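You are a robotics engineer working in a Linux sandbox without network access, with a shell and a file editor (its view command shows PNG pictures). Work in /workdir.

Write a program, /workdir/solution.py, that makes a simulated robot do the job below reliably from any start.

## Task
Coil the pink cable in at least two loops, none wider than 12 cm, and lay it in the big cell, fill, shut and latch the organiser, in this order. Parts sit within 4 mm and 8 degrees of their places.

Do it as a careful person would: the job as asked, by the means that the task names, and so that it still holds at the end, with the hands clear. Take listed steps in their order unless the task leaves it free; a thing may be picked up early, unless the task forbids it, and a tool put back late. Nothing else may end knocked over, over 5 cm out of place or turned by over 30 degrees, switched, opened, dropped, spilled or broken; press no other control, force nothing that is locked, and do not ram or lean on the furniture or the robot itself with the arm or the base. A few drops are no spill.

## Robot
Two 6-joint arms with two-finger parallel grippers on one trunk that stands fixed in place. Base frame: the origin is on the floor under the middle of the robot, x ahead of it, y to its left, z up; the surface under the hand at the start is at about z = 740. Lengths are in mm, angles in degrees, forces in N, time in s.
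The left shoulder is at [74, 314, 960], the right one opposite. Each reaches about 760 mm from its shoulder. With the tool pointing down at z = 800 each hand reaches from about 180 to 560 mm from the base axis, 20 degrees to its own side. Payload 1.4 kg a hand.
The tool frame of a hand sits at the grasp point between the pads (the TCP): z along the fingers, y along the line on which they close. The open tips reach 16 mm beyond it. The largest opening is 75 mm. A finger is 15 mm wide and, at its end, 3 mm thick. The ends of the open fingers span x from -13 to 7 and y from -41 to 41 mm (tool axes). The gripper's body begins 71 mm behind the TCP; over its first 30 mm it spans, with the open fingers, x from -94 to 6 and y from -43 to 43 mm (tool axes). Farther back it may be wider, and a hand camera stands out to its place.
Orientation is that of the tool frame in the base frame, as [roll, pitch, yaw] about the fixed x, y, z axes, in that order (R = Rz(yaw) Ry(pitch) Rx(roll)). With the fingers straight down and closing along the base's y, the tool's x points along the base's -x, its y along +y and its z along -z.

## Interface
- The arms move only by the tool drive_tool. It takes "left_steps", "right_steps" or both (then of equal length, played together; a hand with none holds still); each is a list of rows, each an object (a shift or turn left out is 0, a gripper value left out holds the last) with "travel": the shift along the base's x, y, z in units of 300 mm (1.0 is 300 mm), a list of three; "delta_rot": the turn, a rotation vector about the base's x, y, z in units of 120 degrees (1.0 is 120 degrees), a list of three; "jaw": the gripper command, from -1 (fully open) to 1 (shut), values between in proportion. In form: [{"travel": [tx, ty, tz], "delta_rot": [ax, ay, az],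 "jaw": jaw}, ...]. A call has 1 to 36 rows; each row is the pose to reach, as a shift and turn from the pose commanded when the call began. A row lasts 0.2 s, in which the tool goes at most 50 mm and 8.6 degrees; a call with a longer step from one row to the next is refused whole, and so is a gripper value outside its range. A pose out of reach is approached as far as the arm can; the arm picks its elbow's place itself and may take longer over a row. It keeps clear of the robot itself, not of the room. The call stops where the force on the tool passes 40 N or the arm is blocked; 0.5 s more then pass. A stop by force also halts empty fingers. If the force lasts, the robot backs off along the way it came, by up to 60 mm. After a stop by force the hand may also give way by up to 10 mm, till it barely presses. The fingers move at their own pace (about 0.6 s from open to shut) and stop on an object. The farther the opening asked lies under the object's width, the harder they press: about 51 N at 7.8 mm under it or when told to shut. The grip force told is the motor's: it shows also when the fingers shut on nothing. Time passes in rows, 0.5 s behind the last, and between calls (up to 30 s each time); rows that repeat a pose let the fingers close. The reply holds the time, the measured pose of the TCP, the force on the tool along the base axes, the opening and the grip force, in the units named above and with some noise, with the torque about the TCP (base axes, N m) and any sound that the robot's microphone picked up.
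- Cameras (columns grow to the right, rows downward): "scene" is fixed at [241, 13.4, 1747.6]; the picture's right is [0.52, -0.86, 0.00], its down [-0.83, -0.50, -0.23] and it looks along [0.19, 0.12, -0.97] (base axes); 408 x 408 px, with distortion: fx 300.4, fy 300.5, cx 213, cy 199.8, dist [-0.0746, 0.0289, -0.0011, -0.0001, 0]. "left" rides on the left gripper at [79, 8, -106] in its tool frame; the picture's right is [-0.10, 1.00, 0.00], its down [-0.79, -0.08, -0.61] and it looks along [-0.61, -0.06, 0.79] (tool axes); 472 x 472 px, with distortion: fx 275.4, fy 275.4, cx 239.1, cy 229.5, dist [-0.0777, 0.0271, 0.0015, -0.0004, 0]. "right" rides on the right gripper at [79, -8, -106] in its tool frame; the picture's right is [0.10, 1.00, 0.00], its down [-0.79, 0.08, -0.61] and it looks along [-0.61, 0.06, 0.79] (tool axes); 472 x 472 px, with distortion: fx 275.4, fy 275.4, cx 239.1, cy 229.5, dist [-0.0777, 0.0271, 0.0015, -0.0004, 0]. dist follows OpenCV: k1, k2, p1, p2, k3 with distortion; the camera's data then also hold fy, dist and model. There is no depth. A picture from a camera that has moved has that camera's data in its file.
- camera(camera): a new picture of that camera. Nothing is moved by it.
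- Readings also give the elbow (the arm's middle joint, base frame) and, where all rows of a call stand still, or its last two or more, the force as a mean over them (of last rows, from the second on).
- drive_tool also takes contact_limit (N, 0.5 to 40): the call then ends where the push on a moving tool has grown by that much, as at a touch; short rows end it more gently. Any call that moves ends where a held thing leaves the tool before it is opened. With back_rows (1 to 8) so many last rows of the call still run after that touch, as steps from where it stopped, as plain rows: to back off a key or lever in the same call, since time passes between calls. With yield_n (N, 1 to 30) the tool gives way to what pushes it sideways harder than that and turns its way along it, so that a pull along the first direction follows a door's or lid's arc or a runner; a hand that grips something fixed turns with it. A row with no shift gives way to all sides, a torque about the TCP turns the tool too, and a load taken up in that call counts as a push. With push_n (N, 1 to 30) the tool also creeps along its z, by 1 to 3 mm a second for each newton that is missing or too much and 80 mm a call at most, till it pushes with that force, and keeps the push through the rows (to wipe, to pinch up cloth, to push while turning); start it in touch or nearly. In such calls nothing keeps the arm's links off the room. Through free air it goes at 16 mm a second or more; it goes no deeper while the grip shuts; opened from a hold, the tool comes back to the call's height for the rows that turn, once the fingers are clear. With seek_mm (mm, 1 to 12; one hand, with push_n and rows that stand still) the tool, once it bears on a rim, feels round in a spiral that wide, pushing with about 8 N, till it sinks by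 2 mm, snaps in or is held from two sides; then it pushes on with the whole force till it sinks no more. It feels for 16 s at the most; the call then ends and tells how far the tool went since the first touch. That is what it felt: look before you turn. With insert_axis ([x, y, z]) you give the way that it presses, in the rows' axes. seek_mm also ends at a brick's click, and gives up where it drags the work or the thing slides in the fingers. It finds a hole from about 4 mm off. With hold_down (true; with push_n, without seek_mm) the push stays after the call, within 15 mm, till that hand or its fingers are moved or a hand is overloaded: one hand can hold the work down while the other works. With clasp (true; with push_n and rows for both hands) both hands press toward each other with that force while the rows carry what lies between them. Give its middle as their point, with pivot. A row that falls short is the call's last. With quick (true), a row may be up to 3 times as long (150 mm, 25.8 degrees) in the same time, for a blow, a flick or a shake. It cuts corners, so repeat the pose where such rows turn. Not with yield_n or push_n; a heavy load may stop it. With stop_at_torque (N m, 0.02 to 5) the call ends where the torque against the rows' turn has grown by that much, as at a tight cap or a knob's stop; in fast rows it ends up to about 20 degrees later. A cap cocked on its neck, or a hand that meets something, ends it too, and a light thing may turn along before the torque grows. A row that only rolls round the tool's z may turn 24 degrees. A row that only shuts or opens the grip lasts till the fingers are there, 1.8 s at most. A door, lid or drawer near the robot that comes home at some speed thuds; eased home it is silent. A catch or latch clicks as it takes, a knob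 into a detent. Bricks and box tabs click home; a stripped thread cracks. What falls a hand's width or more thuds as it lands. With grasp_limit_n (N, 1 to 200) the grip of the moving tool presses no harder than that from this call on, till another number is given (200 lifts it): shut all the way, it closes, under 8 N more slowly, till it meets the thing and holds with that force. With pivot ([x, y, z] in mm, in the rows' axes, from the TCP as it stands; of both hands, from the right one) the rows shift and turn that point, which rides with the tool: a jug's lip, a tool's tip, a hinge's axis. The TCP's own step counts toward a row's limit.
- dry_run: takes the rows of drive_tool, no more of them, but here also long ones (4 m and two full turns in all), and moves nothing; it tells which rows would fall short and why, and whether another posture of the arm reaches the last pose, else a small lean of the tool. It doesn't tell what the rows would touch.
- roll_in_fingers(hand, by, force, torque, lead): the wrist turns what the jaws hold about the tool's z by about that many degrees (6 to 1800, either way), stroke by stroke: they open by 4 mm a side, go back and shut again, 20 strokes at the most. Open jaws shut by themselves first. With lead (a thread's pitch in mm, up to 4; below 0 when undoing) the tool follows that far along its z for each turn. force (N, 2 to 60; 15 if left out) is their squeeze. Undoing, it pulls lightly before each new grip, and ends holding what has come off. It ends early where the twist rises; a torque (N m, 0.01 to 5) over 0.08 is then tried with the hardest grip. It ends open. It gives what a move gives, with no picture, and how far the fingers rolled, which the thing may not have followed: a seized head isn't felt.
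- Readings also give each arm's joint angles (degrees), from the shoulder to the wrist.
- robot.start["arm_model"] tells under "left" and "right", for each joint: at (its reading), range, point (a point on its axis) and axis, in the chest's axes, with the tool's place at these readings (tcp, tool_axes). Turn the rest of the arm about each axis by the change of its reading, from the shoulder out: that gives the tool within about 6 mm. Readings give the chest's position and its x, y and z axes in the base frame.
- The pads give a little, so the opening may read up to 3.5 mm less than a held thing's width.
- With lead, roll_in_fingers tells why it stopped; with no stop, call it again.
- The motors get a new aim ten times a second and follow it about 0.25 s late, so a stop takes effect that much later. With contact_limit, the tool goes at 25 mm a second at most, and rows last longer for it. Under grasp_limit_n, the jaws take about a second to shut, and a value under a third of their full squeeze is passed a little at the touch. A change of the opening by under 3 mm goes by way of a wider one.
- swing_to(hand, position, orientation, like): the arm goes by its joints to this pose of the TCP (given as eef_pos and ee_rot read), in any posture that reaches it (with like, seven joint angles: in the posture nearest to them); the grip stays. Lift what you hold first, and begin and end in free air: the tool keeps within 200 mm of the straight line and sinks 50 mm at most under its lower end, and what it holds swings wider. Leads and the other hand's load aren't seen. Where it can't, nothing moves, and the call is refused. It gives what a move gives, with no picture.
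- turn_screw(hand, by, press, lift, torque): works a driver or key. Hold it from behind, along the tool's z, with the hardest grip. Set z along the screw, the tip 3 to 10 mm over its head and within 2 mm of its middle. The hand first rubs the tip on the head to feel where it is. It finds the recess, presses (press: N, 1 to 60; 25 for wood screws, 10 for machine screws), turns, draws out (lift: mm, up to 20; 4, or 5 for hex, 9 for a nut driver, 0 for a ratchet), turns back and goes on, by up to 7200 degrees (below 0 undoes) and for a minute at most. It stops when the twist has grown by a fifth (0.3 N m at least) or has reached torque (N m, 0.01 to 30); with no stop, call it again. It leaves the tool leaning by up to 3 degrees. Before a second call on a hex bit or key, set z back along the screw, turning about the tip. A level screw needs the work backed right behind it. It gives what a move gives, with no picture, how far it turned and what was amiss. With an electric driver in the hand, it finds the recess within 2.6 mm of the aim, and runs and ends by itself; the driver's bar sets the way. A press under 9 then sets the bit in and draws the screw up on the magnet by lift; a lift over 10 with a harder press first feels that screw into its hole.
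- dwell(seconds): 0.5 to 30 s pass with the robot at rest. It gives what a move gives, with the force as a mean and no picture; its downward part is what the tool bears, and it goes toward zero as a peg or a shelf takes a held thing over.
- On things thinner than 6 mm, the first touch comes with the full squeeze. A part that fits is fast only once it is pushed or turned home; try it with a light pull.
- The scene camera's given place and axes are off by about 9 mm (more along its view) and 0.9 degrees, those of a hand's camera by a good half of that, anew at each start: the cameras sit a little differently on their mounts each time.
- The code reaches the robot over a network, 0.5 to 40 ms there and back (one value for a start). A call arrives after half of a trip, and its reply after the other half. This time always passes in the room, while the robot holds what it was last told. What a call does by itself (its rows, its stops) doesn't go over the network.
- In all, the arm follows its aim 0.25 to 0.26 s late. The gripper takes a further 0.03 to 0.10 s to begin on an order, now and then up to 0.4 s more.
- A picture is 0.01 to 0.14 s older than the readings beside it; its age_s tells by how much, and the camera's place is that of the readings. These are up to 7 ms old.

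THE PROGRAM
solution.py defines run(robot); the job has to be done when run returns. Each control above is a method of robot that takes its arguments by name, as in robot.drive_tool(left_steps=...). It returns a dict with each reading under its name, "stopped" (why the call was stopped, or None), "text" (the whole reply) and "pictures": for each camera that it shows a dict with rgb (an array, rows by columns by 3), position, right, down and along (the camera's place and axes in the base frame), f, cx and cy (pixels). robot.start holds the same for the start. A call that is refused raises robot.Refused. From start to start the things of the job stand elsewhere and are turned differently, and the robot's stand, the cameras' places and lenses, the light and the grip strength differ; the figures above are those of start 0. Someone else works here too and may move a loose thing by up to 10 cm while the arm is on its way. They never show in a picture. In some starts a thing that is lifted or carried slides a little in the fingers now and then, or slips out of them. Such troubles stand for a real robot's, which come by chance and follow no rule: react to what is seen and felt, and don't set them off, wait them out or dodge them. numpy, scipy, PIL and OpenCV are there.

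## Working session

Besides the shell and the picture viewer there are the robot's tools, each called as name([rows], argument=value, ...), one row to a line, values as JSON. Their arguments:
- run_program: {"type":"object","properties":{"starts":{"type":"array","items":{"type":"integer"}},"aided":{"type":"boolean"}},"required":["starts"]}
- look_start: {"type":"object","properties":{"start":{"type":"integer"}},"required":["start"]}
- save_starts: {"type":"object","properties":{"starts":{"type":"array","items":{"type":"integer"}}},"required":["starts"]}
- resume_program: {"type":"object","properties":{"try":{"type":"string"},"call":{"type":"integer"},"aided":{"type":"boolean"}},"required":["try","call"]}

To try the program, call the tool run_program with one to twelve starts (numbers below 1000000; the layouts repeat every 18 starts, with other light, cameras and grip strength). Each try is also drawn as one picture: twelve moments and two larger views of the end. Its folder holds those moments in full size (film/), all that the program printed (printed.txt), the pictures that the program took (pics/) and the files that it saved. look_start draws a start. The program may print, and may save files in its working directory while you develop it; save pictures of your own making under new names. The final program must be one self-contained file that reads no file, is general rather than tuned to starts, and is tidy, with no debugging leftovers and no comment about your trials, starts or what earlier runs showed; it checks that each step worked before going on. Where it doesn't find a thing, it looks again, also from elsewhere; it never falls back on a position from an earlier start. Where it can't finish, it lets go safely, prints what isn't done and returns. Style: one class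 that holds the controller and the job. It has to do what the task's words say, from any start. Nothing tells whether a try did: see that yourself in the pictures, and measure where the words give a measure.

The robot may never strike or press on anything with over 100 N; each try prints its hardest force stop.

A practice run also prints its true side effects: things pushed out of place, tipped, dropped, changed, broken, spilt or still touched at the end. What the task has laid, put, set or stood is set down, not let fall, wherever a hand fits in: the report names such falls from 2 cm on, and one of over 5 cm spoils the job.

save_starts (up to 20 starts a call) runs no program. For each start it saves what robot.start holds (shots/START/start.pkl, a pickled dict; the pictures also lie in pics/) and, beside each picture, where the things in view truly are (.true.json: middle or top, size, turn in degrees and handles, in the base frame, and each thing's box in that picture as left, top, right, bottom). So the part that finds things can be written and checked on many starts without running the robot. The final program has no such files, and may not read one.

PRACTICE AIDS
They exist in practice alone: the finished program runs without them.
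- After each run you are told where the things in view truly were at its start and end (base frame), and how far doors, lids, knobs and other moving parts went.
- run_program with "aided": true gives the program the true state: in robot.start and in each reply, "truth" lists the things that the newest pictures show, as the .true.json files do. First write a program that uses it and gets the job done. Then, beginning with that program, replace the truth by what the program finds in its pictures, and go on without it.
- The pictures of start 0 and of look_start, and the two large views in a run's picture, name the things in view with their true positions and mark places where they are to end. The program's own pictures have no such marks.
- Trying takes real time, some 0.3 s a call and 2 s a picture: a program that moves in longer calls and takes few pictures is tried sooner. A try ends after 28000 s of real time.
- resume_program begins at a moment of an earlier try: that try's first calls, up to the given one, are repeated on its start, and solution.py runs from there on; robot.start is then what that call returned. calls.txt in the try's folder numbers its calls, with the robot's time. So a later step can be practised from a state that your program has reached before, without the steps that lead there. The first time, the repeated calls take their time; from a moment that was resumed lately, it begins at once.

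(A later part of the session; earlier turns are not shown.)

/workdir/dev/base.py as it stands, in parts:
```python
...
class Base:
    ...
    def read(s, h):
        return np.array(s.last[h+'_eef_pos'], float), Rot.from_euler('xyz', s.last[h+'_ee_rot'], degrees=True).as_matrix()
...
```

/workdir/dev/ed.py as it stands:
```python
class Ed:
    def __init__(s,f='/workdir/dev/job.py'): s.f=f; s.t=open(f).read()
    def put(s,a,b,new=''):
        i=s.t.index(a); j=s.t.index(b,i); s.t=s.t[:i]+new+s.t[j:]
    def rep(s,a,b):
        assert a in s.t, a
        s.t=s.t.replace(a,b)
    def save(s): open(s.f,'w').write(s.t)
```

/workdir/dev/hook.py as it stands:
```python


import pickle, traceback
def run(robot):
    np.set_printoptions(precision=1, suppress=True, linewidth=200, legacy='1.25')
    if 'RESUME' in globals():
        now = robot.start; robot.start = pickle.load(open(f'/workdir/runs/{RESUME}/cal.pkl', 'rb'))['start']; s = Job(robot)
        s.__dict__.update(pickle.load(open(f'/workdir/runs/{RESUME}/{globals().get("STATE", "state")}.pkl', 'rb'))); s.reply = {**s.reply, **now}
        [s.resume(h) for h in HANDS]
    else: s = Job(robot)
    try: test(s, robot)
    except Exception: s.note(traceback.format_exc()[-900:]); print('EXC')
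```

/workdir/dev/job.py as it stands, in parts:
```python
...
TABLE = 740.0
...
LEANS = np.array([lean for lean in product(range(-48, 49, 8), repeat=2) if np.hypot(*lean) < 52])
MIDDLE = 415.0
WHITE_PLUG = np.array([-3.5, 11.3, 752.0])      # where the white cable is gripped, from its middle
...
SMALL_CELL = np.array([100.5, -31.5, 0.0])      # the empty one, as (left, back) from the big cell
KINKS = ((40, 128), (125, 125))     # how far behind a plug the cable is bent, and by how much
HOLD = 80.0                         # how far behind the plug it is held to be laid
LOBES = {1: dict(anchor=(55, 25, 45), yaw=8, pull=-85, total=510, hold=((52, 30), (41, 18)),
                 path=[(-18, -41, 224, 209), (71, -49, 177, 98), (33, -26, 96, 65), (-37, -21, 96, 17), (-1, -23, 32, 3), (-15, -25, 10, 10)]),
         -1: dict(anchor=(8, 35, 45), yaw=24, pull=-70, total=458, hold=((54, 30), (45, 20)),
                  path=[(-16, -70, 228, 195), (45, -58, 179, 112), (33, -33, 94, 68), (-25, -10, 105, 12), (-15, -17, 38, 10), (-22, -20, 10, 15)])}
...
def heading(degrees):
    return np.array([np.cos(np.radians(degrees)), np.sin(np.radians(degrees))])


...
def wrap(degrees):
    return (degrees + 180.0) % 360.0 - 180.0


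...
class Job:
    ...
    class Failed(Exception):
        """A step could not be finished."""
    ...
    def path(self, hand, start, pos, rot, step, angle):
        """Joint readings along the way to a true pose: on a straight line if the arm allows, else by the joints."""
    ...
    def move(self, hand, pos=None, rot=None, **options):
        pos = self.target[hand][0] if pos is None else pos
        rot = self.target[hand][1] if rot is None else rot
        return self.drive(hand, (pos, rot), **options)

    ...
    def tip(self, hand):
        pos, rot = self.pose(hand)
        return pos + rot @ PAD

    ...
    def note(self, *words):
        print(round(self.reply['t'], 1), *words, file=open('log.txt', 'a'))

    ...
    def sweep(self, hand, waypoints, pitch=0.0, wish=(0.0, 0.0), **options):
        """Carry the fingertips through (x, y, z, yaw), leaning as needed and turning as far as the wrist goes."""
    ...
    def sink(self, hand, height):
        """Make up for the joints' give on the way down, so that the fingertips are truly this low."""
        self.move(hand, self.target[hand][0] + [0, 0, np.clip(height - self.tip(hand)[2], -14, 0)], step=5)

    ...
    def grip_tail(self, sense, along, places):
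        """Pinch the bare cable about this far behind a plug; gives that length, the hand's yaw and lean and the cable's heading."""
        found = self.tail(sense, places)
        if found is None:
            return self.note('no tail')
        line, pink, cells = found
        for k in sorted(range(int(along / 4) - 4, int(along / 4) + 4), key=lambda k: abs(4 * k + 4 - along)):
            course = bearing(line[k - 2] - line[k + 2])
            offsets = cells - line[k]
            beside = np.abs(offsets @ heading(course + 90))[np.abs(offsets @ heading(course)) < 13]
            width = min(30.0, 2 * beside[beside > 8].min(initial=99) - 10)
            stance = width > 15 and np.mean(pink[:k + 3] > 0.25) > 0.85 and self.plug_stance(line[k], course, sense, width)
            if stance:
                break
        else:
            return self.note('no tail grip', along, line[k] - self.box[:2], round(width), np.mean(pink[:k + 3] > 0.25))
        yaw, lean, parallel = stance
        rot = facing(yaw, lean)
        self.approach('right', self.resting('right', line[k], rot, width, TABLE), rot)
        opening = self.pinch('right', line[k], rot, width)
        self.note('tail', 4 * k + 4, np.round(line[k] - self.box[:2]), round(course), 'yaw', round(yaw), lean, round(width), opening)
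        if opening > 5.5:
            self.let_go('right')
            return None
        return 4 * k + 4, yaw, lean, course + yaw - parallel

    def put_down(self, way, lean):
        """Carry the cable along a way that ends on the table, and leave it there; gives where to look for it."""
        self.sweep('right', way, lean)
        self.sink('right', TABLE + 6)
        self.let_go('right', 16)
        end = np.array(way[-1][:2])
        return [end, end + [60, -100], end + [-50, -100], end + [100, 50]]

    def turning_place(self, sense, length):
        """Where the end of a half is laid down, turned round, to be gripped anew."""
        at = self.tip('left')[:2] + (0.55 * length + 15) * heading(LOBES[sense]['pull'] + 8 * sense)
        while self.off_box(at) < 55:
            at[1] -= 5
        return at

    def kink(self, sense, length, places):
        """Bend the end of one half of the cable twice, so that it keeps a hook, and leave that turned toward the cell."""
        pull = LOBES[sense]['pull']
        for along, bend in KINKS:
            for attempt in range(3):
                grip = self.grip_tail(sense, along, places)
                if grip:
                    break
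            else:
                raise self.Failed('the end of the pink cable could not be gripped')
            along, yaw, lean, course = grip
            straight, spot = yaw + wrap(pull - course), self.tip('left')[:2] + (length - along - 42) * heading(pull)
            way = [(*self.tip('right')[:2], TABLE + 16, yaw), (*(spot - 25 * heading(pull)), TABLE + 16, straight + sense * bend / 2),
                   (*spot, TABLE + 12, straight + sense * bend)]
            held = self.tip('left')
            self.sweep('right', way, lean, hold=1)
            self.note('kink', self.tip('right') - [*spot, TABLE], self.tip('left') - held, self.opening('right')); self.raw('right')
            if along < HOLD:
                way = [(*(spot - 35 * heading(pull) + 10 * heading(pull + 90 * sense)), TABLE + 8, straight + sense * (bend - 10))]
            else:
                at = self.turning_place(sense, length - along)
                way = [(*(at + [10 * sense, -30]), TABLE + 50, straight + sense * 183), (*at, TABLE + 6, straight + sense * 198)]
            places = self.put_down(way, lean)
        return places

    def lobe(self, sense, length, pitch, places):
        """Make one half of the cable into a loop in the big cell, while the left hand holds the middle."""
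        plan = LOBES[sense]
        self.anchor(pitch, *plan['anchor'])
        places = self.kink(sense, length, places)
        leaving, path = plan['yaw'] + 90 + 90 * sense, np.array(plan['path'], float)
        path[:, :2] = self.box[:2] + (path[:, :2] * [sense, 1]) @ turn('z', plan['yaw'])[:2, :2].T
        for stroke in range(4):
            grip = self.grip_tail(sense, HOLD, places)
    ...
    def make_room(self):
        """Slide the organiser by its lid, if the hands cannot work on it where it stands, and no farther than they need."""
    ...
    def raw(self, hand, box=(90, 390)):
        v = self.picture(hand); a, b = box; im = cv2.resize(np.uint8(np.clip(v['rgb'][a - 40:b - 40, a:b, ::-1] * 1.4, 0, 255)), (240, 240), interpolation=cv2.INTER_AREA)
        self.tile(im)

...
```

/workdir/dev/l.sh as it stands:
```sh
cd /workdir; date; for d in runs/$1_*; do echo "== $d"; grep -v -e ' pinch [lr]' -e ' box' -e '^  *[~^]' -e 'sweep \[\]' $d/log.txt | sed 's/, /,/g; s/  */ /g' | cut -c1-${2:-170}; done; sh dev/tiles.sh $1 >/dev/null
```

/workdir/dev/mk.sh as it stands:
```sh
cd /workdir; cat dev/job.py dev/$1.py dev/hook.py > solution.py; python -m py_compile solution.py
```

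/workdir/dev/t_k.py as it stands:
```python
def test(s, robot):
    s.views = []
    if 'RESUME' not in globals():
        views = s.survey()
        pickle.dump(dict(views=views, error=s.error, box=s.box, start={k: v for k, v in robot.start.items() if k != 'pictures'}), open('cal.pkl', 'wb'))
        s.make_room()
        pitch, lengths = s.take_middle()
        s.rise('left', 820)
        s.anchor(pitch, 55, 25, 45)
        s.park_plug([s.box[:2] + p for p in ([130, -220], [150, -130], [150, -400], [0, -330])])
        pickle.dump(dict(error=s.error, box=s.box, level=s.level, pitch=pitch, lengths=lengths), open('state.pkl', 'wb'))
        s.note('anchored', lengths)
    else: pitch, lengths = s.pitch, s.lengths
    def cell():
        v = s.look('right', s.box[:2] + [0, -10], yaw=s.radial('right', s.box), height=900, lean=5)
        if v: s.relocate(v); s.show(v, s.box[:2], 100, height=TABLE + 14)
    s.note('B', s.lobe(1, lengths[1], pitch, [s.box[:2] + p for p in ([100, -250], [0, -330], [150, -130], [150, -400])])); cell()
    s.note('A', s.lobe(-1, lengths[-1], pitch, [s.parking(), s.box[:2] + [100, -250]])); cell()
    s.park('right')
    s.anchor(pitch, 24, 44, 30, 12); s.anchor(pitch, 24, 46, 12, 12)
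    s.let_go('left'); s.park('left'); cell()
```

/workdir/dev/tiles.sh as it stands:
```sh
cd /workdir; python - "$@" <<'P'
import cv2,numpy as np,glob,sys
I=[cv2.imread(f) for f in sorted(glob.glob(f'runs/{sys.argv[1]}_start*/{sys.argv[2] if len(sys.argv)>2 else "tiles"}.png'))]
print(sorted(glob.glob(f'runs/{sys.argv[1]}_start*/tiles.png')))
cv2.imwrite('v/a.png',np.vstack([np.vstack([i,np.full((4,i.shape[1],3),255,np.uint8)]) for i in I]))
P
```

View /workdir/v/a.png

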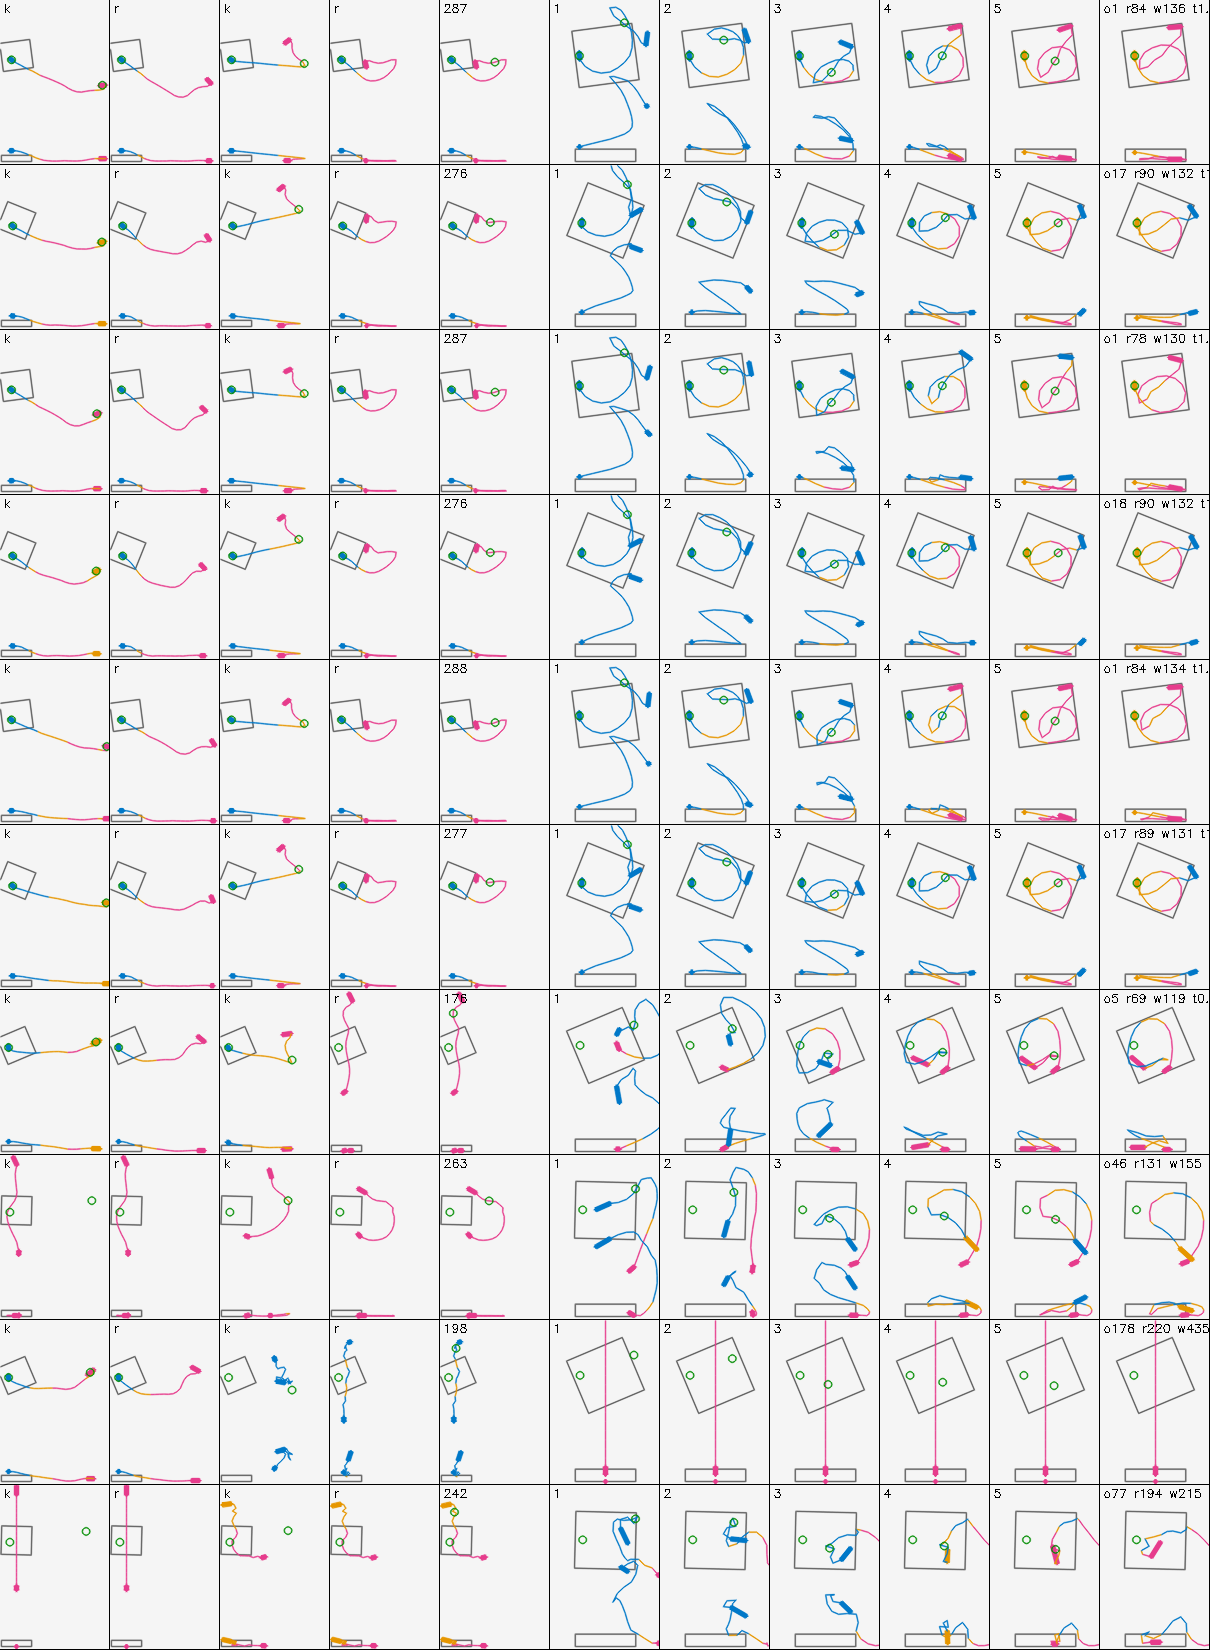

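```bash
cd /workdir && python - <<'E'
import sys; sys.path.insert(0,'dev')
from ed import Ed
e=Ed()
e.rep("KINKS = ((40, 128), (125, 125))","KINKS = [(40, 128), (125, 125)]")
e.rep("MIDDLE = 415.0","MIDDLE = 400.0")
e.rep("range(int(along / 4) - 4, int(along / 4) + 4)","range(max(int(along / 4) - 4, 3), int(along / 4) + 4)")
e.put("    def kink(self","    def lobe(",'''    def tauten(self, pull):
        """Creep along a heading till the cable holds the right hand back; gives the distance between the hands."""
        for step in range(9):
            before = self.tip('right')[:2] @ heading(pull)
            self.move('right', self.target['right'][0] + np.r_[9 * heading(pull), 0], step=9)
            if step and self.tip('right')[:2] @ heading(pull) - before < 4.5:
                break
        return (self.tip('right') - self.tip('left'))[:2] @ heading(pull)

    def kink(self, sense, length, places):
        """Bend the end of one half of the cable twice, so that it keeps a hook, and leave that turned toward the cell."""
        pull = LOBES[sense]['pull']
        for along, bend in KINKS:
            for attempt in range(3):
                grip = self.grip_tail(sense, along, places)
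                if grip:
                    break
            else:
                raise self.Failed('the end of the pink cable could not be gripped')
            along, yaw, lean, course = grip
            straight, held = yaw + wrap(pull - course), self.tip('left')[:2]
            spot = held + (length - along - 40) * heading(pull)
            self.sweep('right', [(*self.tip('right')[:2], TABLE + 12, yaw), (*spot, TABLE + 12, straight + 15 * sense)], lean)
            reach = self.tauten(pull)
            self.note('taut', round(reach + along), round(length), self.tip('left')[:2] - held)
            spot, length = held + (reach - 10) * heading(pull), reach + along + 15
            self.sweep('right', [(*(spot + 10 * heading(pull)), TABLE + 12, straight + 40 * sense), (*spot, TABLE + 12, straight + sense * bend)], lean)
            self.raw('right')
            if along < HOLD:
                way = [(*(spot - 35 * heading(pull) + 10 * heading(pull + 90 * sense)), TABLE + 8, straight + sense * (bend - 10))]
            else:
                at = self.turning_place(sense, length - along)
                way = [(*(at + [10 * sense, -30]), TABLE + 50, straight + sense * 183), (*at, TABLE + 6, straight + sense * 198)]
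            places = self.put_down(way, lean)
        return places

''')
e.rep("self.move(hand, self.target[hand][0] + [0, 0, np.clip(height","self.move(hand, self.target[hand][0] + [0, 0, np.clip(height")
e.save()
s=open('dev/t_k.py').read()
s=s.replace("    s.views = []\n","    s.views = []\n    import os\n    KINKS[:] = [[(40, 128), (125, 125)], [(18, 135), (110, 125)], [(56, 135), (135, 125)]][int(os.getcwd().split('start')[-1]) // 18 % 3]\n").replace("        s.make_room()\n","")
open('dev/t_k.py','w').write(s)
E
sh dev/mk.sh t_k
```

```text
(no output)
```

run_program(starts=[0,4,17,31,28,24,38,47,44], aided=true)

```text
start 0: the program ran to its end; ended at 343 s after 253 calls; force stops 0; side effects: none; picture: runs/066_start0/film.png
truly, at the start (base frame, mm): pink cable middle [443.0, -170.0, 742.0]; big cell top [400.0, 96.0, 742.0], turned -81.0 degrees; guest cable organiser middle [393.0, 128.0, 753.0], turned -81.0 degrees; strapped white cable middle [416.0, 199.0, 752.0], turned -81.0 degrees; strapped white cable middle [454.0, 375.0, 750.0], turned -124.0 degrees; organiser lid middle [524.0, 148.0, 751.0], turned to 188.4 degrees (shut 0.0, open 200.0); wide pink plug middle [600.0, -125.0, 744.0], turned -85.0 degrees
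truly, at the end (base frame, mm): pink cable middle [402.0, 92.0, 746.0]; big cell top [397.0, 97.0, 742.0], turned -81.0 degrees; guest cable organiser middle [390.0, 130.0, 753.0], turned -81.0 degrees; strapped white cable middle [413.0, 201.0, 752.0], turned -81.0 degrees; strapped white cable middle [454.0, 375.0, 750.0], turned -124.0 degrees; wide pink plug middle [379.0, 38.0, 752.0], turned 120.0 degrees; small pink plug middle [361.0, 49.0, 746.0], turned 160.0 degrees; organiser lid middle [521.0, 151.0, 751.0], turned to 188.4 degrees (shut 0.0, open 200.0); left organiser latch middle [585.0, 218.0, 743.0], turned to 88.3 degrees (shut 0.0, open 110.0); leaflet middle [792.0, 131.0, 873.0], turned -85.0 degrees
truly, parts that move: organiser lid turns from 0 (shut) to 200 (open) degrees: 188.4 at the start, 188.4 to 188.4 on the way, 188.4 at the end; left organiser latch turns from 0 (shut) to 110 (open) degrees: 88 at the start, 88 to 88.3 on the way, 88.3 at the end; right organiser latch turns from 0 (shut) to 110 (open) degrees: 88 at the start, 88 to 88.1 on the way, 88.1 at the end

start 4: the program ran to its end; ended at 372 s after 281 calls; force stops 1, the hardest at 40 N; side effects: none; picture: runs/066_start4/film.png
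truly, at the start (base frame, mm): pink cable middle [302.0, -409.0, 742.0]; big cell top [332.0, -38.0, 742.0], turned -90.0 degrees; guest cable organiser middle [330.0, -5.0, 753.0], turned -90.0 degrees; strapped white cable middle [363.0, 62.0, 752.0], turned -90.0 degrees; strapped white cable middle [431.0, 209.0, 750.0], turned 94.0 degrees; wide pink plug middle [448.0, -336.0, 744.0], turned -74.0 degrees; organiser lid middle [462.0, -4.0, 751.0], turned to 188.4 degrees (shut 0.0, open 200.0); small pink plug middle [464.0, -394.0, 743.0], turned -74.0 degrees; leaflet middle [710.0, -20.0, 873.0], turned -85.0 degrees
truly, at the end (base frame, mm): pink cable middle [328.0, -35.0, 749.0]; big cell top [329.0, -29.0, 742.0], turned -91.0 degrees; guest cable organiser middle [328.0, 4.0, 753.0], turned -91.0 degrees; strapped white cable middle [363.0, 69.0, 752.0], turned -91.0 degrees; strapped white cable middle [431.0, 209.0, 750.0], turned 94.0 degrees; wide pink plug middle [326.0, -99.0, 773.0], turned 154.0 degrees; small pink plug middle [372.0, -84.0, 746.0], turned -125.0 degrees; organiser lid middle [460.0, 2.0, 751.0], turned to 188.4 degrees (shut 0.0, open 200.0); right organiser latch middle [533.0, -55.0, 743.0], turned to 88.4 degrees (shut 0.0, open 110.0); left organiser latch middle [534.0, 57.0, 743.0], turned to 88.4 degrees (shut 0.0, open 110.0); leaflet middle [710.0, -20.0, 873.0], turned -85.0 degrees
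truly, parts that move: organiser lid turns from 0 (shut) to 200 (open) degrees: 188.4 at the start, 188.4 to 188.4 on the way, 188.4 at the end; left organiser latch turns from 0 (shut) to 110 (open) degrees: 88 at the start, 88 to 88.4 on the way, 88.4 at the end; right organiser latch turns from 0 (shut) to 110 (open) degrees: 88 at the start, 88 to 88.4 on the way, 88.4 at the end

start 17: the program ran to its end; ended at 314 s after 228 calls; force stops 0; side effects: none; picture: runs/066_start17/film.png
truly, at the start (base frame, mm): pink cable middle [342.0, -210.0, 742.0]; big cell top [306.0, 34.0, 742.0], turned -86.0 degrees; guest cable organiser middle [302.0, 67.0, 753.0], turned -86.0 degrees; strapped white cable middle [331.0, 136.0, 752.0], turned -86.0 degrees; strapped white cable middle [389.0, 298.0, 750.0], turned 56.0 degrees; organiser lid middle [434.0, 76.0, 751.0], turned to 188.4 degrees (shut 0.0, open 200.0); wide pink plug middle [501.0, -244.0, 744.0], turned -113.0 degrees; small pink plug middle [478.0, -299.0, 743.0], turned -113.0 degrees; leaflet middle [694.0, -37.0, 873.0], turned -86.0 degrees
truly, at the end (base frame, mm): pink cable middle [311.0, 25.0, 760.0]; big cell top [302.0, 38.0, 742.0], turned -87.0 degrees; guest cable organiser middle [299.0, 71.0, 753.0], turned -87.0 degrees; strapped white cable middle [329.0, 139.0, 752.0], turned -87.0 degrees; strapped white cable middle [389.0, 298.0, 750.0], turned 56.0 degrees; wide pink plug middle [278.0, -20.0, 753.0], turned 110.0 degrees; small pink plug middle [322.0, -66.0, 748.0], turned -161.0 degrees; organiser lid middle [431.0, 78.0, 751.0], turned to 188.4 degrees (shut 0.0, open 200.0); right organiser latch middle [507.0, 26.0, 743.0],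 turned to 88.3 degrees (shut 0.0, open 110.0); leaflet middle [694.0, -37.0, 873.0], turned -86.0 degrees
truly, parts that move: organiser lid turns from 0 (shut) to 200 (open) degrees: 188.4 at the start, 188.4 to 188.4 on the way, 188.4 at the end; right organiser latch turns from 0 (shut) to 110 (open) degrees: 88 at the start, 88 to 88.3 on the way, 88.3 at the end; left organiser latch turns from 0 (shut) to 110 (open) degrees: 88 at the start, 88 to 88.3 on the way, 88.3 at the end

start 31: the program ran to its end; ended at 342 s after 248 calls; force stops 0; side effects: none; picture: runs/066_start31/film.png
truly, at the start (base frame, mm): pink cable middle [277.0, -136.0, 742.0]; big cell top [363.0, 90.0, 742.0], turned -100.0 degrees; guest cable organiser middle [366.0, 123.0, 753.0], turned -100.0 degrees; strapped white cable middle [410.0, 183.0, 752.0], turned -100.0 degrees; strapped white cable middle [439.0, 411.0, 750.0], turned 117.0 degrees; small pink plug middle [364.0, -117.0, 743.0], turned -127.0 degrees; wide pink plug middle [401.0, -70.0, 744.0], turned -127.0 degrees; organiser lid middle [497.0, 101.0, 751.0], turned to 188.4 degrees (shut 0.0, open 200.0); leaflet middle [719.0, 193.0, 873.0], turned -75.0 degrees
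truly, at the end (base frame, mm): pink cable middle [370.0, 84.0, 747.0]; big cell top [369.0, 92.0, 742.0], turned -97.0 degrees; guest cable organiser middle [372.0, 125.0, 753.0], turned -97.0 degrees; strapped white cable middle [413.0, 187.0, 752.0], turned -97.0 degrees; strapped white cable middle [439.0, 411.0, 750.0], turned 117.0 degrees; small pink plug middle [354.0, 26.0, 777.0], turned -176.0 degrees; wide pink plug middle [399.0, 48.0, 755.0], turned 163.0 degrees; organiser lid middle [503.0, 109.0, 751.0], turned to 188.4 degrees (shut 0.0, open 200.0); right organiser latch middle [569.0, 45.0, 743.0], turned to 88.3 degrees (shut 0.0, open 110.0); left organiser latch middle [582.0, 156.0, 743.0], turned to 88.3 degrees (shut 0.0, open 110.0); leaflet middle [719.0, 193.0, 873.0], turned -75.0 degrees
truly, parts that move: organiser lid turns from 0 (shut) to 200 (open) degrees: 188.4 at the start, 188.4 to 188.4 on the way, 188.4 at the end; right organiser latch turns from 0 (shut) to 110 (open) degrees: 88 at the start, 88 to 88.3 on the way, 88.3 at the end; left organiser latch turns from 0 (shut) to 110 (open) degrees: 88 at the start, 88 to 88.3 on the way, 88.3 at the end

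start 28: the program ran to its end; ended at 340 s after 250 calls; force stops 0; side effects: none; picture: runs/066_start28/film.png
truly, at the start (base frame, mm): pink cable middle [365.0, -256.0, 742.0]; big cell top [355.0, 145.0, 742.0], turned -67.0 degrees; guest cable organiser middle [340.0, 175.0, 753.0], turned -67.0 degrees; strapped white cable middle [345.0, 250.0, 752.0], turned -67.0 degrees; strapped white cable middle [280.0, 367.0, 750.0], turned 134.0 degrees; organiser lid middle [462.0, 226.0, 751.0], turned to 188.4 degrees (shut 0.0, open 200.0); wide pink plug middle [511.0, -184.0, 744.0], turned -74.0 degrees; small pink plug middle [527.0, -242.0, 743.0], turned -75.0 degrees
truly, at the end (base frame, mm): pink cable middle [359.0, 135.0, 748.0]; big cell top [355.0, 142.0, 742.0], turned -66.0 degrees; guest cable organiser middle [340.0, 171.0, 753.0], turned -66.0 degrees; strapped white cable middle [344.0, 246.0, 752.0], turned -66.0 degrees; strapped white cable middle [280.0, 367.0, 750.0], turned 134.0 degrees; wide pink plug middle [365.0, 84.0, 754.0], turned 115.0 degrees; small pink plug middle [313.0, 119.0, 747.0], turned 55.0 degrees; organiser lid middle [461.0, 225.0, 751.0], turned to 188.4 degrees (shut 0.0, open 200.0); right organiser latch middle [550.0, 203.0, 743.0], turned to 88.4 degrees (shut 0.0, open 110.0); left organiser latch middle [505.0, 306.0, 743.0], turned to 88.4 degrees (shut 0.0, open 110.0)
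truly, parts that move: organiser lid turns from 0 (shut) to 200 (open) degrees: 188.4 at the start, 188.4 to 188.4 on the way, 188.4 at the end; left organiser latch turns from 0 (shut) to 110 (open) degrees: 88 at the start, 88 to 88.4 on the way, 88.4 at the end; right organiser latch turns from 0 (shut) to 110 (open) degrees: 88 at the start, 88 to 88.4 on the way, 88.4 at the end

start 24: the program ran to its end; ended at 195 s after 152 calls; force stops 0; side effects: guest lead is still touched; picture: runs/066_start24/film.png
truly, at the start (base frame, mm): pink cable middle [392.0, -352.0, 742.0]; big cell top [322.0, -91.0, 742.0], turned -100.0 degrees; guest cable organiser middle [327.0, -58.0, 753.0], turned -100.0 degrees; strapped white cable middle [371.0, 2.0, 752.0], turned -100.0 degrees; strapped white cable middle [527.0, 115.0, 750.0], turned 58.0 degrees; organiser lid middle [457.0, -82.0, 751.0], turned to 188.4 degrees (shut 0.0, open 200.0); wide pink plug middle [545.0, -359.0, 744.0], turned -122.0 degrees; small pink plug middle [513.0, -410.0, 743.0], turned -122.0 degrees
truly, at the end (base frame, mm): pink cable middle [359.0, -207.0, 758.0]; big cell top [322.0, -91.0, 742.0], turned -100.0 degrees; guest cable organiser middle [327.0, -58.0, 753.0], turned -100.0 degrees; strapped white cable middle [371.0, 2.0, 752.0], turned -100.0 degrees; strapped white cable middle [527.0, 115.0, 750.0], turned 58.0 degrees; small pink plug middle [381.0, -464.0, 748.0], turned -105.0 degrees; organiser lid middle [457.0, -82.0, 751.0], turned to 188.4 degrees (shut 0.0, open 200.0); left organiser latch middle [539.0, -40.0, 743.0], turned to 88.1 degrees (shut 0.0, open 110.0); wide pink plug middle [510.0, -276.0, 745.0],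 turned -142.0 degrees
truly, parts that move: organiser lid turns from 0 (shut) to 200 (open) degrees: 188.4 at the start, 188.4 to 188.4 on the way, 188.4 at the end; left organiser latch turns from 0 (shut) to 110 (open) degrees: 88 at the start, 88 to 88.1 on the way, 88.1 at the end; right organiser latch turns from 0 (shut) to 110 (open) degrees: 88 at the start, 88 to 88.1 on the way, 88.1 at the end
EXC

start 38: the program ran to its end; ended at 350 s after 257 calls; force stops 0; side effects: none; picture: runs/066_start38/film.png
truly, at the start (base frame, mm): pink cable middle [352.0, -336.0, 742.0]; big cell top [382.0, 11.0, 742.0], turned -81.0 degrees; guest cable organiser middle [375.0, 43.0, 753.0], turned -81.0 degrees; strapped white cable middle [397.0, 115.0, 752.0], turned -81.0 degrees; strapped white cable middle [335.0, 274.0, 750.0], turned -89.0 degrees; organiser lid middle [505.0, 65.0, 751.0], turned to 188.4 degrees (shut 0.0, open 200.0); wide pink plug middle [490.0, -249.0, 744.0], turned -68.0 degrees; small pink plug middle [512.0, -305.0, 743.0], turned -68.0 degrees; leaflet middle [709.0, -5.0, 873.0], turned -105.0 degrees
truly, at the end (base frame, mm): pink cable middle [378.0, 5.0, 747.0]; big cell top [386.0, 15.0, 742.0], turned -79.0 degrees; guest cable organiser middle [377.0, 47.0, 753.0], turned -79.0 degrees; strapped white cable middle [398.0, 118.0, 752.0], turned -79.0 degrees; strapped white cable middle [335.0, 274.0, 750.0], turned -89.0 degrees; wide pink plug middle [438.0, -33.0, 755.0], turned -83.0 degrees; small pink plug middle [435.0, -31.0, 746.0], turned -117.0 degrees; organiser lid middle [507.0, 72.0, 751.0], turned to 188.4 degrees (shut 0.0, open 200.0); left organiser latch middle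 [568.0, 141.0, 743.0], turned to 88.4 degrees (shut 0.0, open 110.0); leaflet middle [709.0, -5.0, 873.0], turned -105.0 degrees
truly, parts that move: organiser lid turns from 0 (shut) to 200 (open) degrees: 188.4 at the start, 188.4 to 188.4 on the way, 188.4 at the end; left organiser latch turns from 0 (shut) to 110 (open) degrees: 88 at the start, 88 to 88.4 on the way, 88.4 at the end; right organiser latch turns from 0 (shut) to 110 (open) degrees: 88 at the start, 88 to 88.1 on the way, 88.1 at the end

start 47: the program ran to its end; ended at 345 s after 269 calls; force stops 0; side effects: none; picture: runs/066_start47/film.png
truly, at the start (base frame, mm): pink cable middle [318.0, -271.0, 742.0]; big cell top [419.0, -26.0, 742.0], turned -69.0 degrees; guest cable organiser middle [405.0, 4.0, 753.0], turned -69.0 degrees; strapped white cable middle [413.0, 79.0, 752.0], turned -69.0 degrees; strapped white cable middle [382.0, 204.0, 750.0], turned -165.0 degrees; wide pink plug middle [417.0, -241.0, 744.0], turned -120.0 degrees; small pink plug middle [387.0, -293.0, 743.0], turned -120.0 degrees; organiser lid middle [529.0, 51.0, 751.0], turned to 188.4 degrees (shut 0.0, open 200.0); leaflet middle [721.0, -126.0, 873.0], turned -91.0 degrees
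truly, at the end (base frame, mm): pink cable middle [503.0, -194.0, 743.0]; big cell top [417.0, -22.0, 742.0], turned -69.0 degrees; guest cable organiser middle [403.0, 9.0, 753.0], turned -69.0 degrees; strapped white cable middle [411.0, 81.0, 752.0], turned -69.0 degrees; strapped white cable middle [382.0, 204.0, 750.0], turned -165.0 degrees; small pink plug middle [377.0, -115.0, 743.0], turned 17.0 degrees; wide pink plug middle [413.0, -188.0, 745.0], turned 99.0 degrees; organiser lid middle [527.0, 55.0, 751.0], turned to 188.4 degrees (shut 0.0, open 200.0); leaflet middle [721.0, -126.0, 873.0], turned -91.0 degrees
truly, parts that move: organiser lid turns from 0 (shut) to 200 (open) degrees: 188.4 at the start, 188.4 to 188.4 on the way, 188.4 at the end; left organiser latch turns from 0 (shut) to 110 (open) degrees: 88 at the start, 88 to 88 on the way, 88 at the end; right organiser latch turns from 0 (shut) to 110 (open) degrees: 88 at the start, 88 to 88.1 on the way, 88.1 at the end

start 44: the program ran to its end; ended at 305 s after 229 calls; force stops 0; side effects: none; picture: runs/066_start44/film.png
truly, at the start (base frame, mm): pink cable middle [297.0, -239.0, 742.0]; big cell top [295.0, -10.0, 742.0], turned -89.0 degrees; guest cable organiser middle [293.0, 23.0, 753.0], turned -89.0 degrees; strapped white cable middle [325.0, 91.0, 752.0], turned -89.0 degrees; strapped white cable middle [456.0, 313.0, 750.0], turned -127.0 degrees; wide pink plug middle [427.0, -209.0, 744.0], turned -94.0 degrees; small pink plug middle [423.0, -269.0, 743.0], turned -94.0 degrees; organiser lid middle [425.0, 25.0, 751.0], turned to 188.4 degrees (shut 0.0, open 200.0)
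truly, at the end (base frame, mm): pink cable middle [295.0, -23.0, 749.0]; big cell top [296.0, -18.0, 742.0], turned -89.0 degrees; guest cable organiser middle [294.0, 16.0, 753.0], turned -89.0 degrees; strapped white cable middle [327.0, 82.0, 752.0], turned -89.0 degrees; strapped white cable middle [456.0, 313.0, 750.0], turned -127.0 degrees; wide pink plug middle [380.0, -93.0, 770.0], turned -120.0 degrees; small pink plug middle [346.0, -69.0, 746.0], turned -140.0 degrees; organiser lid middle [426.0, 18.0, 751.0], turned to 188.4 degrees (shut 0.0, open 200.0); leaflet middle [688.0, 47.0, 873.0], turned -91.0 degrees
truly, parts that move: organiser lid turns from 0 (shut) to 200 (open) degrees: 188.4 at the start, 188.4 to 188.4 on the way, 188.4 at the end; left organiser latch turns from 0 (shut) to 110 (open) degrees: 88 at the start, 88 to 88.2 on the way, 88.2 at the end; right organiser latch turns from 0 (shut) to 110 (open) degrees: 88 at the start, 88 to 88.3 on the way, 88.3 at the end
```

```bash
cd /workdir && sh dev/l.sh 066 90 | grep -v -e ' cable ' -e 'strand' -e ' grip \[' -e File -e '^ ' -e relocate
```

```text
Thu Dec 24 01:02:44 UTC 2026
== runs/066_start0
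86.5 left grip (0,array([ -29.2,-162.1]),array([ 93.,273., 0.]))
120.2 left grip (0,array([-1.4,-5.9]),array([ 52., 52.,-12.]))
151.1 anchored {-1: 400.0,1: 485.0}
165.2 tail 40 [ 165. -237.] -33 yaw -33 36 30 0.0
169.0 taut 449 485 [-2. -3.4]
188.4 tail 124 [ -35. -300.] -54 yaw -54 0 30 1.4
192.5 taut 451 464 [0.1 0. ]
216.3 tail 80 [ 15. -153.] 113 yaw -67 0 30 1.4
216.3 stroke 1 turned 285 can 522
231.9 laid 500
234.2 B True
251.0 tail 40 [ 121. -143.] -92 yaw 88 12 30 1.7
258.8 taut 417 400 [ 0.2 -3.1]
278.3 tail 124 [ 141. -210.] -97 yaw 83 12 30 1.4
282.1 taut 410 432 [ 0.1 -0. ]
296.4 no tail grip 80.0 [64.3 30.8] 8 1.0
307.5 tail 80 [ 33. -128.] 86 yaw 86 0 30 1.4
307.5 stroke -1 turned 298 can 454
321.0 laid 443
323.3 A True
== runs/066_start17
96.2 left grip (0,array([ -32.2,-125.3]),array([ 66., 51.,-12.]))
109.4 anchor 55 42.0 -8 -12
128.6 anchored {-1: 400.0,1: 485.0}
128.6 anchor 55 42.0 -8 -12
142.6 tail 40 [ 119. -281.] -44 yaw -44 0 30 1.6
145.6 taut 454 485 [-0.2 -0.8]
164.4 tail 124 [ -47. -295.] -54 yaw -54 0 30 1.6
167.8 taut 446 469 [-0. -0.6]
191.1 tail 80 [ 43. -174.] 73 yaw -93 0 30 1.3
191.1 stroke 1 turned 259 can 525
206.1 laid 500
208.4 B True
225.8 tail 40 [ 145. -126.] -78 yaw 102 0 30 1.0
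232.0 taut 394 400 [ 2.2 -0.9]
250.9 tail 124 [ 126. -189.] -92 yaw 88 0 30 1.3
254.7 taut 388 409 [ 0.4 -0.3]
278.4 tail 80 [ 2. -161.] 164 yaw 157 -12 30 1.8
278.4 stroke -1 turned 227 can 452
292.0 laid 443
294.2 A True
== runs/066_start24
91.7 left grip (-20,array([ 1.3,-126.5]),array([ 79.,274., 24.]))
123.0 left grip (0,array([ 7.7,-6.1]),array([ 59., 59.,-12.]))
153.5 anchored {-1: 400.0,1: 485.0}
167.9 tail 16 [ 169. -278.] -96 yaw -96 0 30 1.4
172.0 taut 466 485 [ 0.1 -0.2]
184.9 no tail
190.6 no tail
194.8 no tail
194.8 Traceback (most recent call last):

== runs/066_start28
61.0 sweep [(-60,-16,-40)] (16,-8,-8) (-86,0,-24)
86.4 left grip (0,array([ -41.4,-153. ]),array([ 86.,266., 0.]))
117.4 left grip (0,array([-2.3,-1.6]),array([ 47., 47.,-12.]))
148.6 anchored {-1: 400.0,1: 485.0}
163.8 tail 16 [ 116. -294.] -85 yaw -85 0 30 1.7
166.8 taut 448 485 [-1.7 -2.9]
186.5 tail 108 [ -8. -303.] -85 yaw -85 0 30 1.4
191.3 taut 446 463 [-0.7 -1.1]
217.9 tail 80 [ 29. -170.] 104 yaw -76 0 30 1.8
217.9 stroke 1 turned 276 can 529
233.3 laid 500
235.6 B True
252.3 tail 16 [ 164. -169.] -75 yaw 105 24 30 1.5
259.0 taut 409 400 [ 1.2 -2. ]
277.5 tail 108 [ 143. -214.] -107 yaw 73 12 30 1.6
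281.6 taut 402 424 [-0.1 -0.1]
304.4 tail 80 [ 33. -125.] 100 yaw 100 0 30 1.1
304.4 stroke -1 turned 284 can 447
318.1 laid 443
320.4 A True
== runs/066_start31
64.0 sweep [(60,-32,-40),(43,-40,-32),(27,-32,-32),(10,-32,-32)] (-37,-8,-8) (-90,0,0)
90.6 left grip (0,array([ -60.5,-168.7]),array([ 65.,245., 0.]))
124.1 left grip (0,array([-8.5, 0.2]),array([ 27., 27.,-12.]))
154.7 anchored {-1: 400.0,1: 485.0}
170.4 tail 16 [ 87. -173.] -113 yaw -93 -12 30 2.1
174.2 taut 452 485 [-0.8 -0.9]
193.3 tail 108 [ -27. -305.] -45 yaw -45 0 30 1.9
197.8 taut 455 467 [ 0.1 -0.1]
220.6 tail 80 [ 25. -177.] 109 yaw -71 0 30 1.4
220.6 stroke 1 turned 281 can 525
235.8 laid 500
238.2 B True
255.6 tail 16 [ 170. -164.] -93 yaw 87 12 30 1.9
261.6 taut 403 400 [ 0.1 -1.1]
280.3 tail 108 [ 143. -209.] -105 yaw 75 0 30 1.6
284.5 taut 397 418 [ 0.2 -0.1]
307.7 tail 80 [ 21. -146.] 103 yaw 103 0 30 1.6
307.7 stroke -1 turned 281 can 452
320.9 laid 443
323.6 A True
== runs/066_start38
95.4 left grip (0,array([ -43.8,-160.3]),array([ 84.,264., 24.]))
126.3 left grip (0,array([-3. , 0.8]),array([ 44., 44.,-12.]))
156.7 anchored {-1: 400.0,1: 485.0}
170.4 tail 56 [ 98. -259.] -23 yaw -23 12 30 1.4
174.6 taut 461 485 [-0.8 -0.7]
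194.4 tail 136 [ -33. -292.] -90 yaw -90 0 30 0.8
198.1 taut 453 476 [-0.1 -0.3]
221.4 tail 80 [ 7. -125.] 116 yaw -64 0 30 1.4
221.4 stroke 1 turned 288 can 516
236.4 laid 500
239.2 B True
256.3 tail 56 [ 137. -120.] -114 yaw 66 12 30 2.0
262.4 taut 406 400 [ 0.3 -0.4]
282.1 tail 136 [ 123. -196.] -87 yaw 93 0 30 1.1
286.8 taut 404 421 [ 0.7 -0.9]
314.1 tail 80 [ -28. -159.] 165 yaw 158 -24 30 1.7
314.1 stroke -1 turned 226 can 460
328.5 laid 443
329.9 short: 33 ["row 1 (row 1: the arm can't take that pose from this posture; short by 0
331.0 A True
== runs/066_start4
95.4 left grip (0,array([ -31.6,-154.9]),array([ 71.,251., 24.]))
125.7 left grip (0,array([-3.9,-2.9]),array([ 42., 42.,-12.]))
155.9 anchored {-1: 400.0,1: 485.0}
168.9 tail 40 [ 113. -291.] -56 yaw -56 0 30 1.6
171.8 taut 453 485 [ 0. -0.3]
190.0 tail 124 [ -44. -293.] -56 yaw -56 0 30 1.4
193.4 taut 446 468 [-0.1 -0.6]
216.5 tail 80 [ 12. -134.] 106 yaw -74 0 30 0.9
216.5 stroke 1 turned 278 can 516
231.8 laid 500
234.0 B True
251.5 tail 40 [ 155. -132.] -80 yaw 100 0 30 1.4
257.9 taut 405 400 [ 1.9 -3.8]
276.6 tail 124 [ 127. -202.] -87 yaw 93 0 30 1.4
280.2 taut 396 420 [ 1.2 -0.8]
300.4 tail 80 [ -2. -156.] -177 yaw 3 0 30 1.4
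300.4 stroke -1 turned 201 can 280
322.1 short: 8 ['row 2 (right hand): the force on the tool passed its limit at 40 N (the r
322.1 tail 80 [ -22. -161.] 157 yaw 143 -12 30 15.6
338.9 tail 80 [ -21. -159.] 153 yaw 146 -12 30 0.7
338.9 stroke -1 turned 238 can 460
352.4 laid 443
354.6 A True
== runs/066_start44
92.4 left grip (-12,array([ -7.9,-126.3]),array([ 60., 45.,-12.]))
123.8 anchored {-1: 388.0,1: 497.0}
136.1 tail 56 [ 71. -226.] 14 yaw 14 0 30 1.4
141.4 taut 469 497 [ 0.3 -1.9]
160.4 tail 136 [ -44. -307.] -64 yaw -64 0 30 1.3
163.6 taut 465 484 [-0. -0.1]
186.3 tail 80 [ 2. -142.] 123 yaw -57 0 30 1.4
186.3 stroke 1 turned 295 can 523
201.1 laid 500
203.4 B True
220.0 tail 56 [136. -91.] -104 yaw 76 36 30 1.4
225.9 taut 379 388 [ 5.4 -4. ]
244.9 tail 136 [ 117. -171.] -90 yaw 90 0 30 1.4
248.5 taut 374 394 [ 0.1 -0.1]
271.8 tail 84 [ -7. -142.] 160 yaw 146 0 30 1.0
271.8 stroke -1 turned 238 can 453
274.0 anchor 24 42.0 -8 -12
282.9 anchor 24 42.0 -8 -12
285.0 laid 443
287.4 A True
== runs/066_start47
70.2 sweep [(60,-40,-24),(43,-40,-24),(27,-40,-16),(10,-40,-16)] (-27,-8,-8) (-90,0,0)
96.3 left grip (0,array([ -58.9,-138.7]),array([ 52.,247., 24.]))
126.8 left grip (-12,array([ -53.8,-132.4]),array([ 44., 59.,-12.]))
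159.0 anchored {-1: 388.0,1: 497.0}
175.2 tail 56 [ -48. -238.] 50 yaw -116 -12 30 1.3
183.9 taut 537 497 [0.1 0.2]
206.0 tail 136 [ -26. -457.] 19 yaw -147 0 30 1.4
214.7 taut 590 552 [ 0. -0.]
234.4 tail 80 [ 16. -208.] 123 yaw -57 0 30 1.0
234.4 stroke 1 turned 295 can 511
250.1 laid 500
252.3 B True
268.4 tail 56 [ 98. -132.] -134 yaw 46 24 16 0.0
277.7 taut 427 388 [ 0.4 -0.2]
297.7 tail 128 [ 34. -89.] -113 yaw 67 46 30 0.0
306.0 taut 480 442 [-0.1 0. ]
320.4 no tail grip 80.0 [ 66.8 -209.4] 6 1.0
322.9 no tail grip 80.0 [ 66.5 -208.6] 6 1.0
325.4 no tail grip 80.0 [ 65.9 -209. ] 6 1.0
327.9 no tail grip 80.0 [ 66.5 -209.4] 7 1.0
327.9 A False
```

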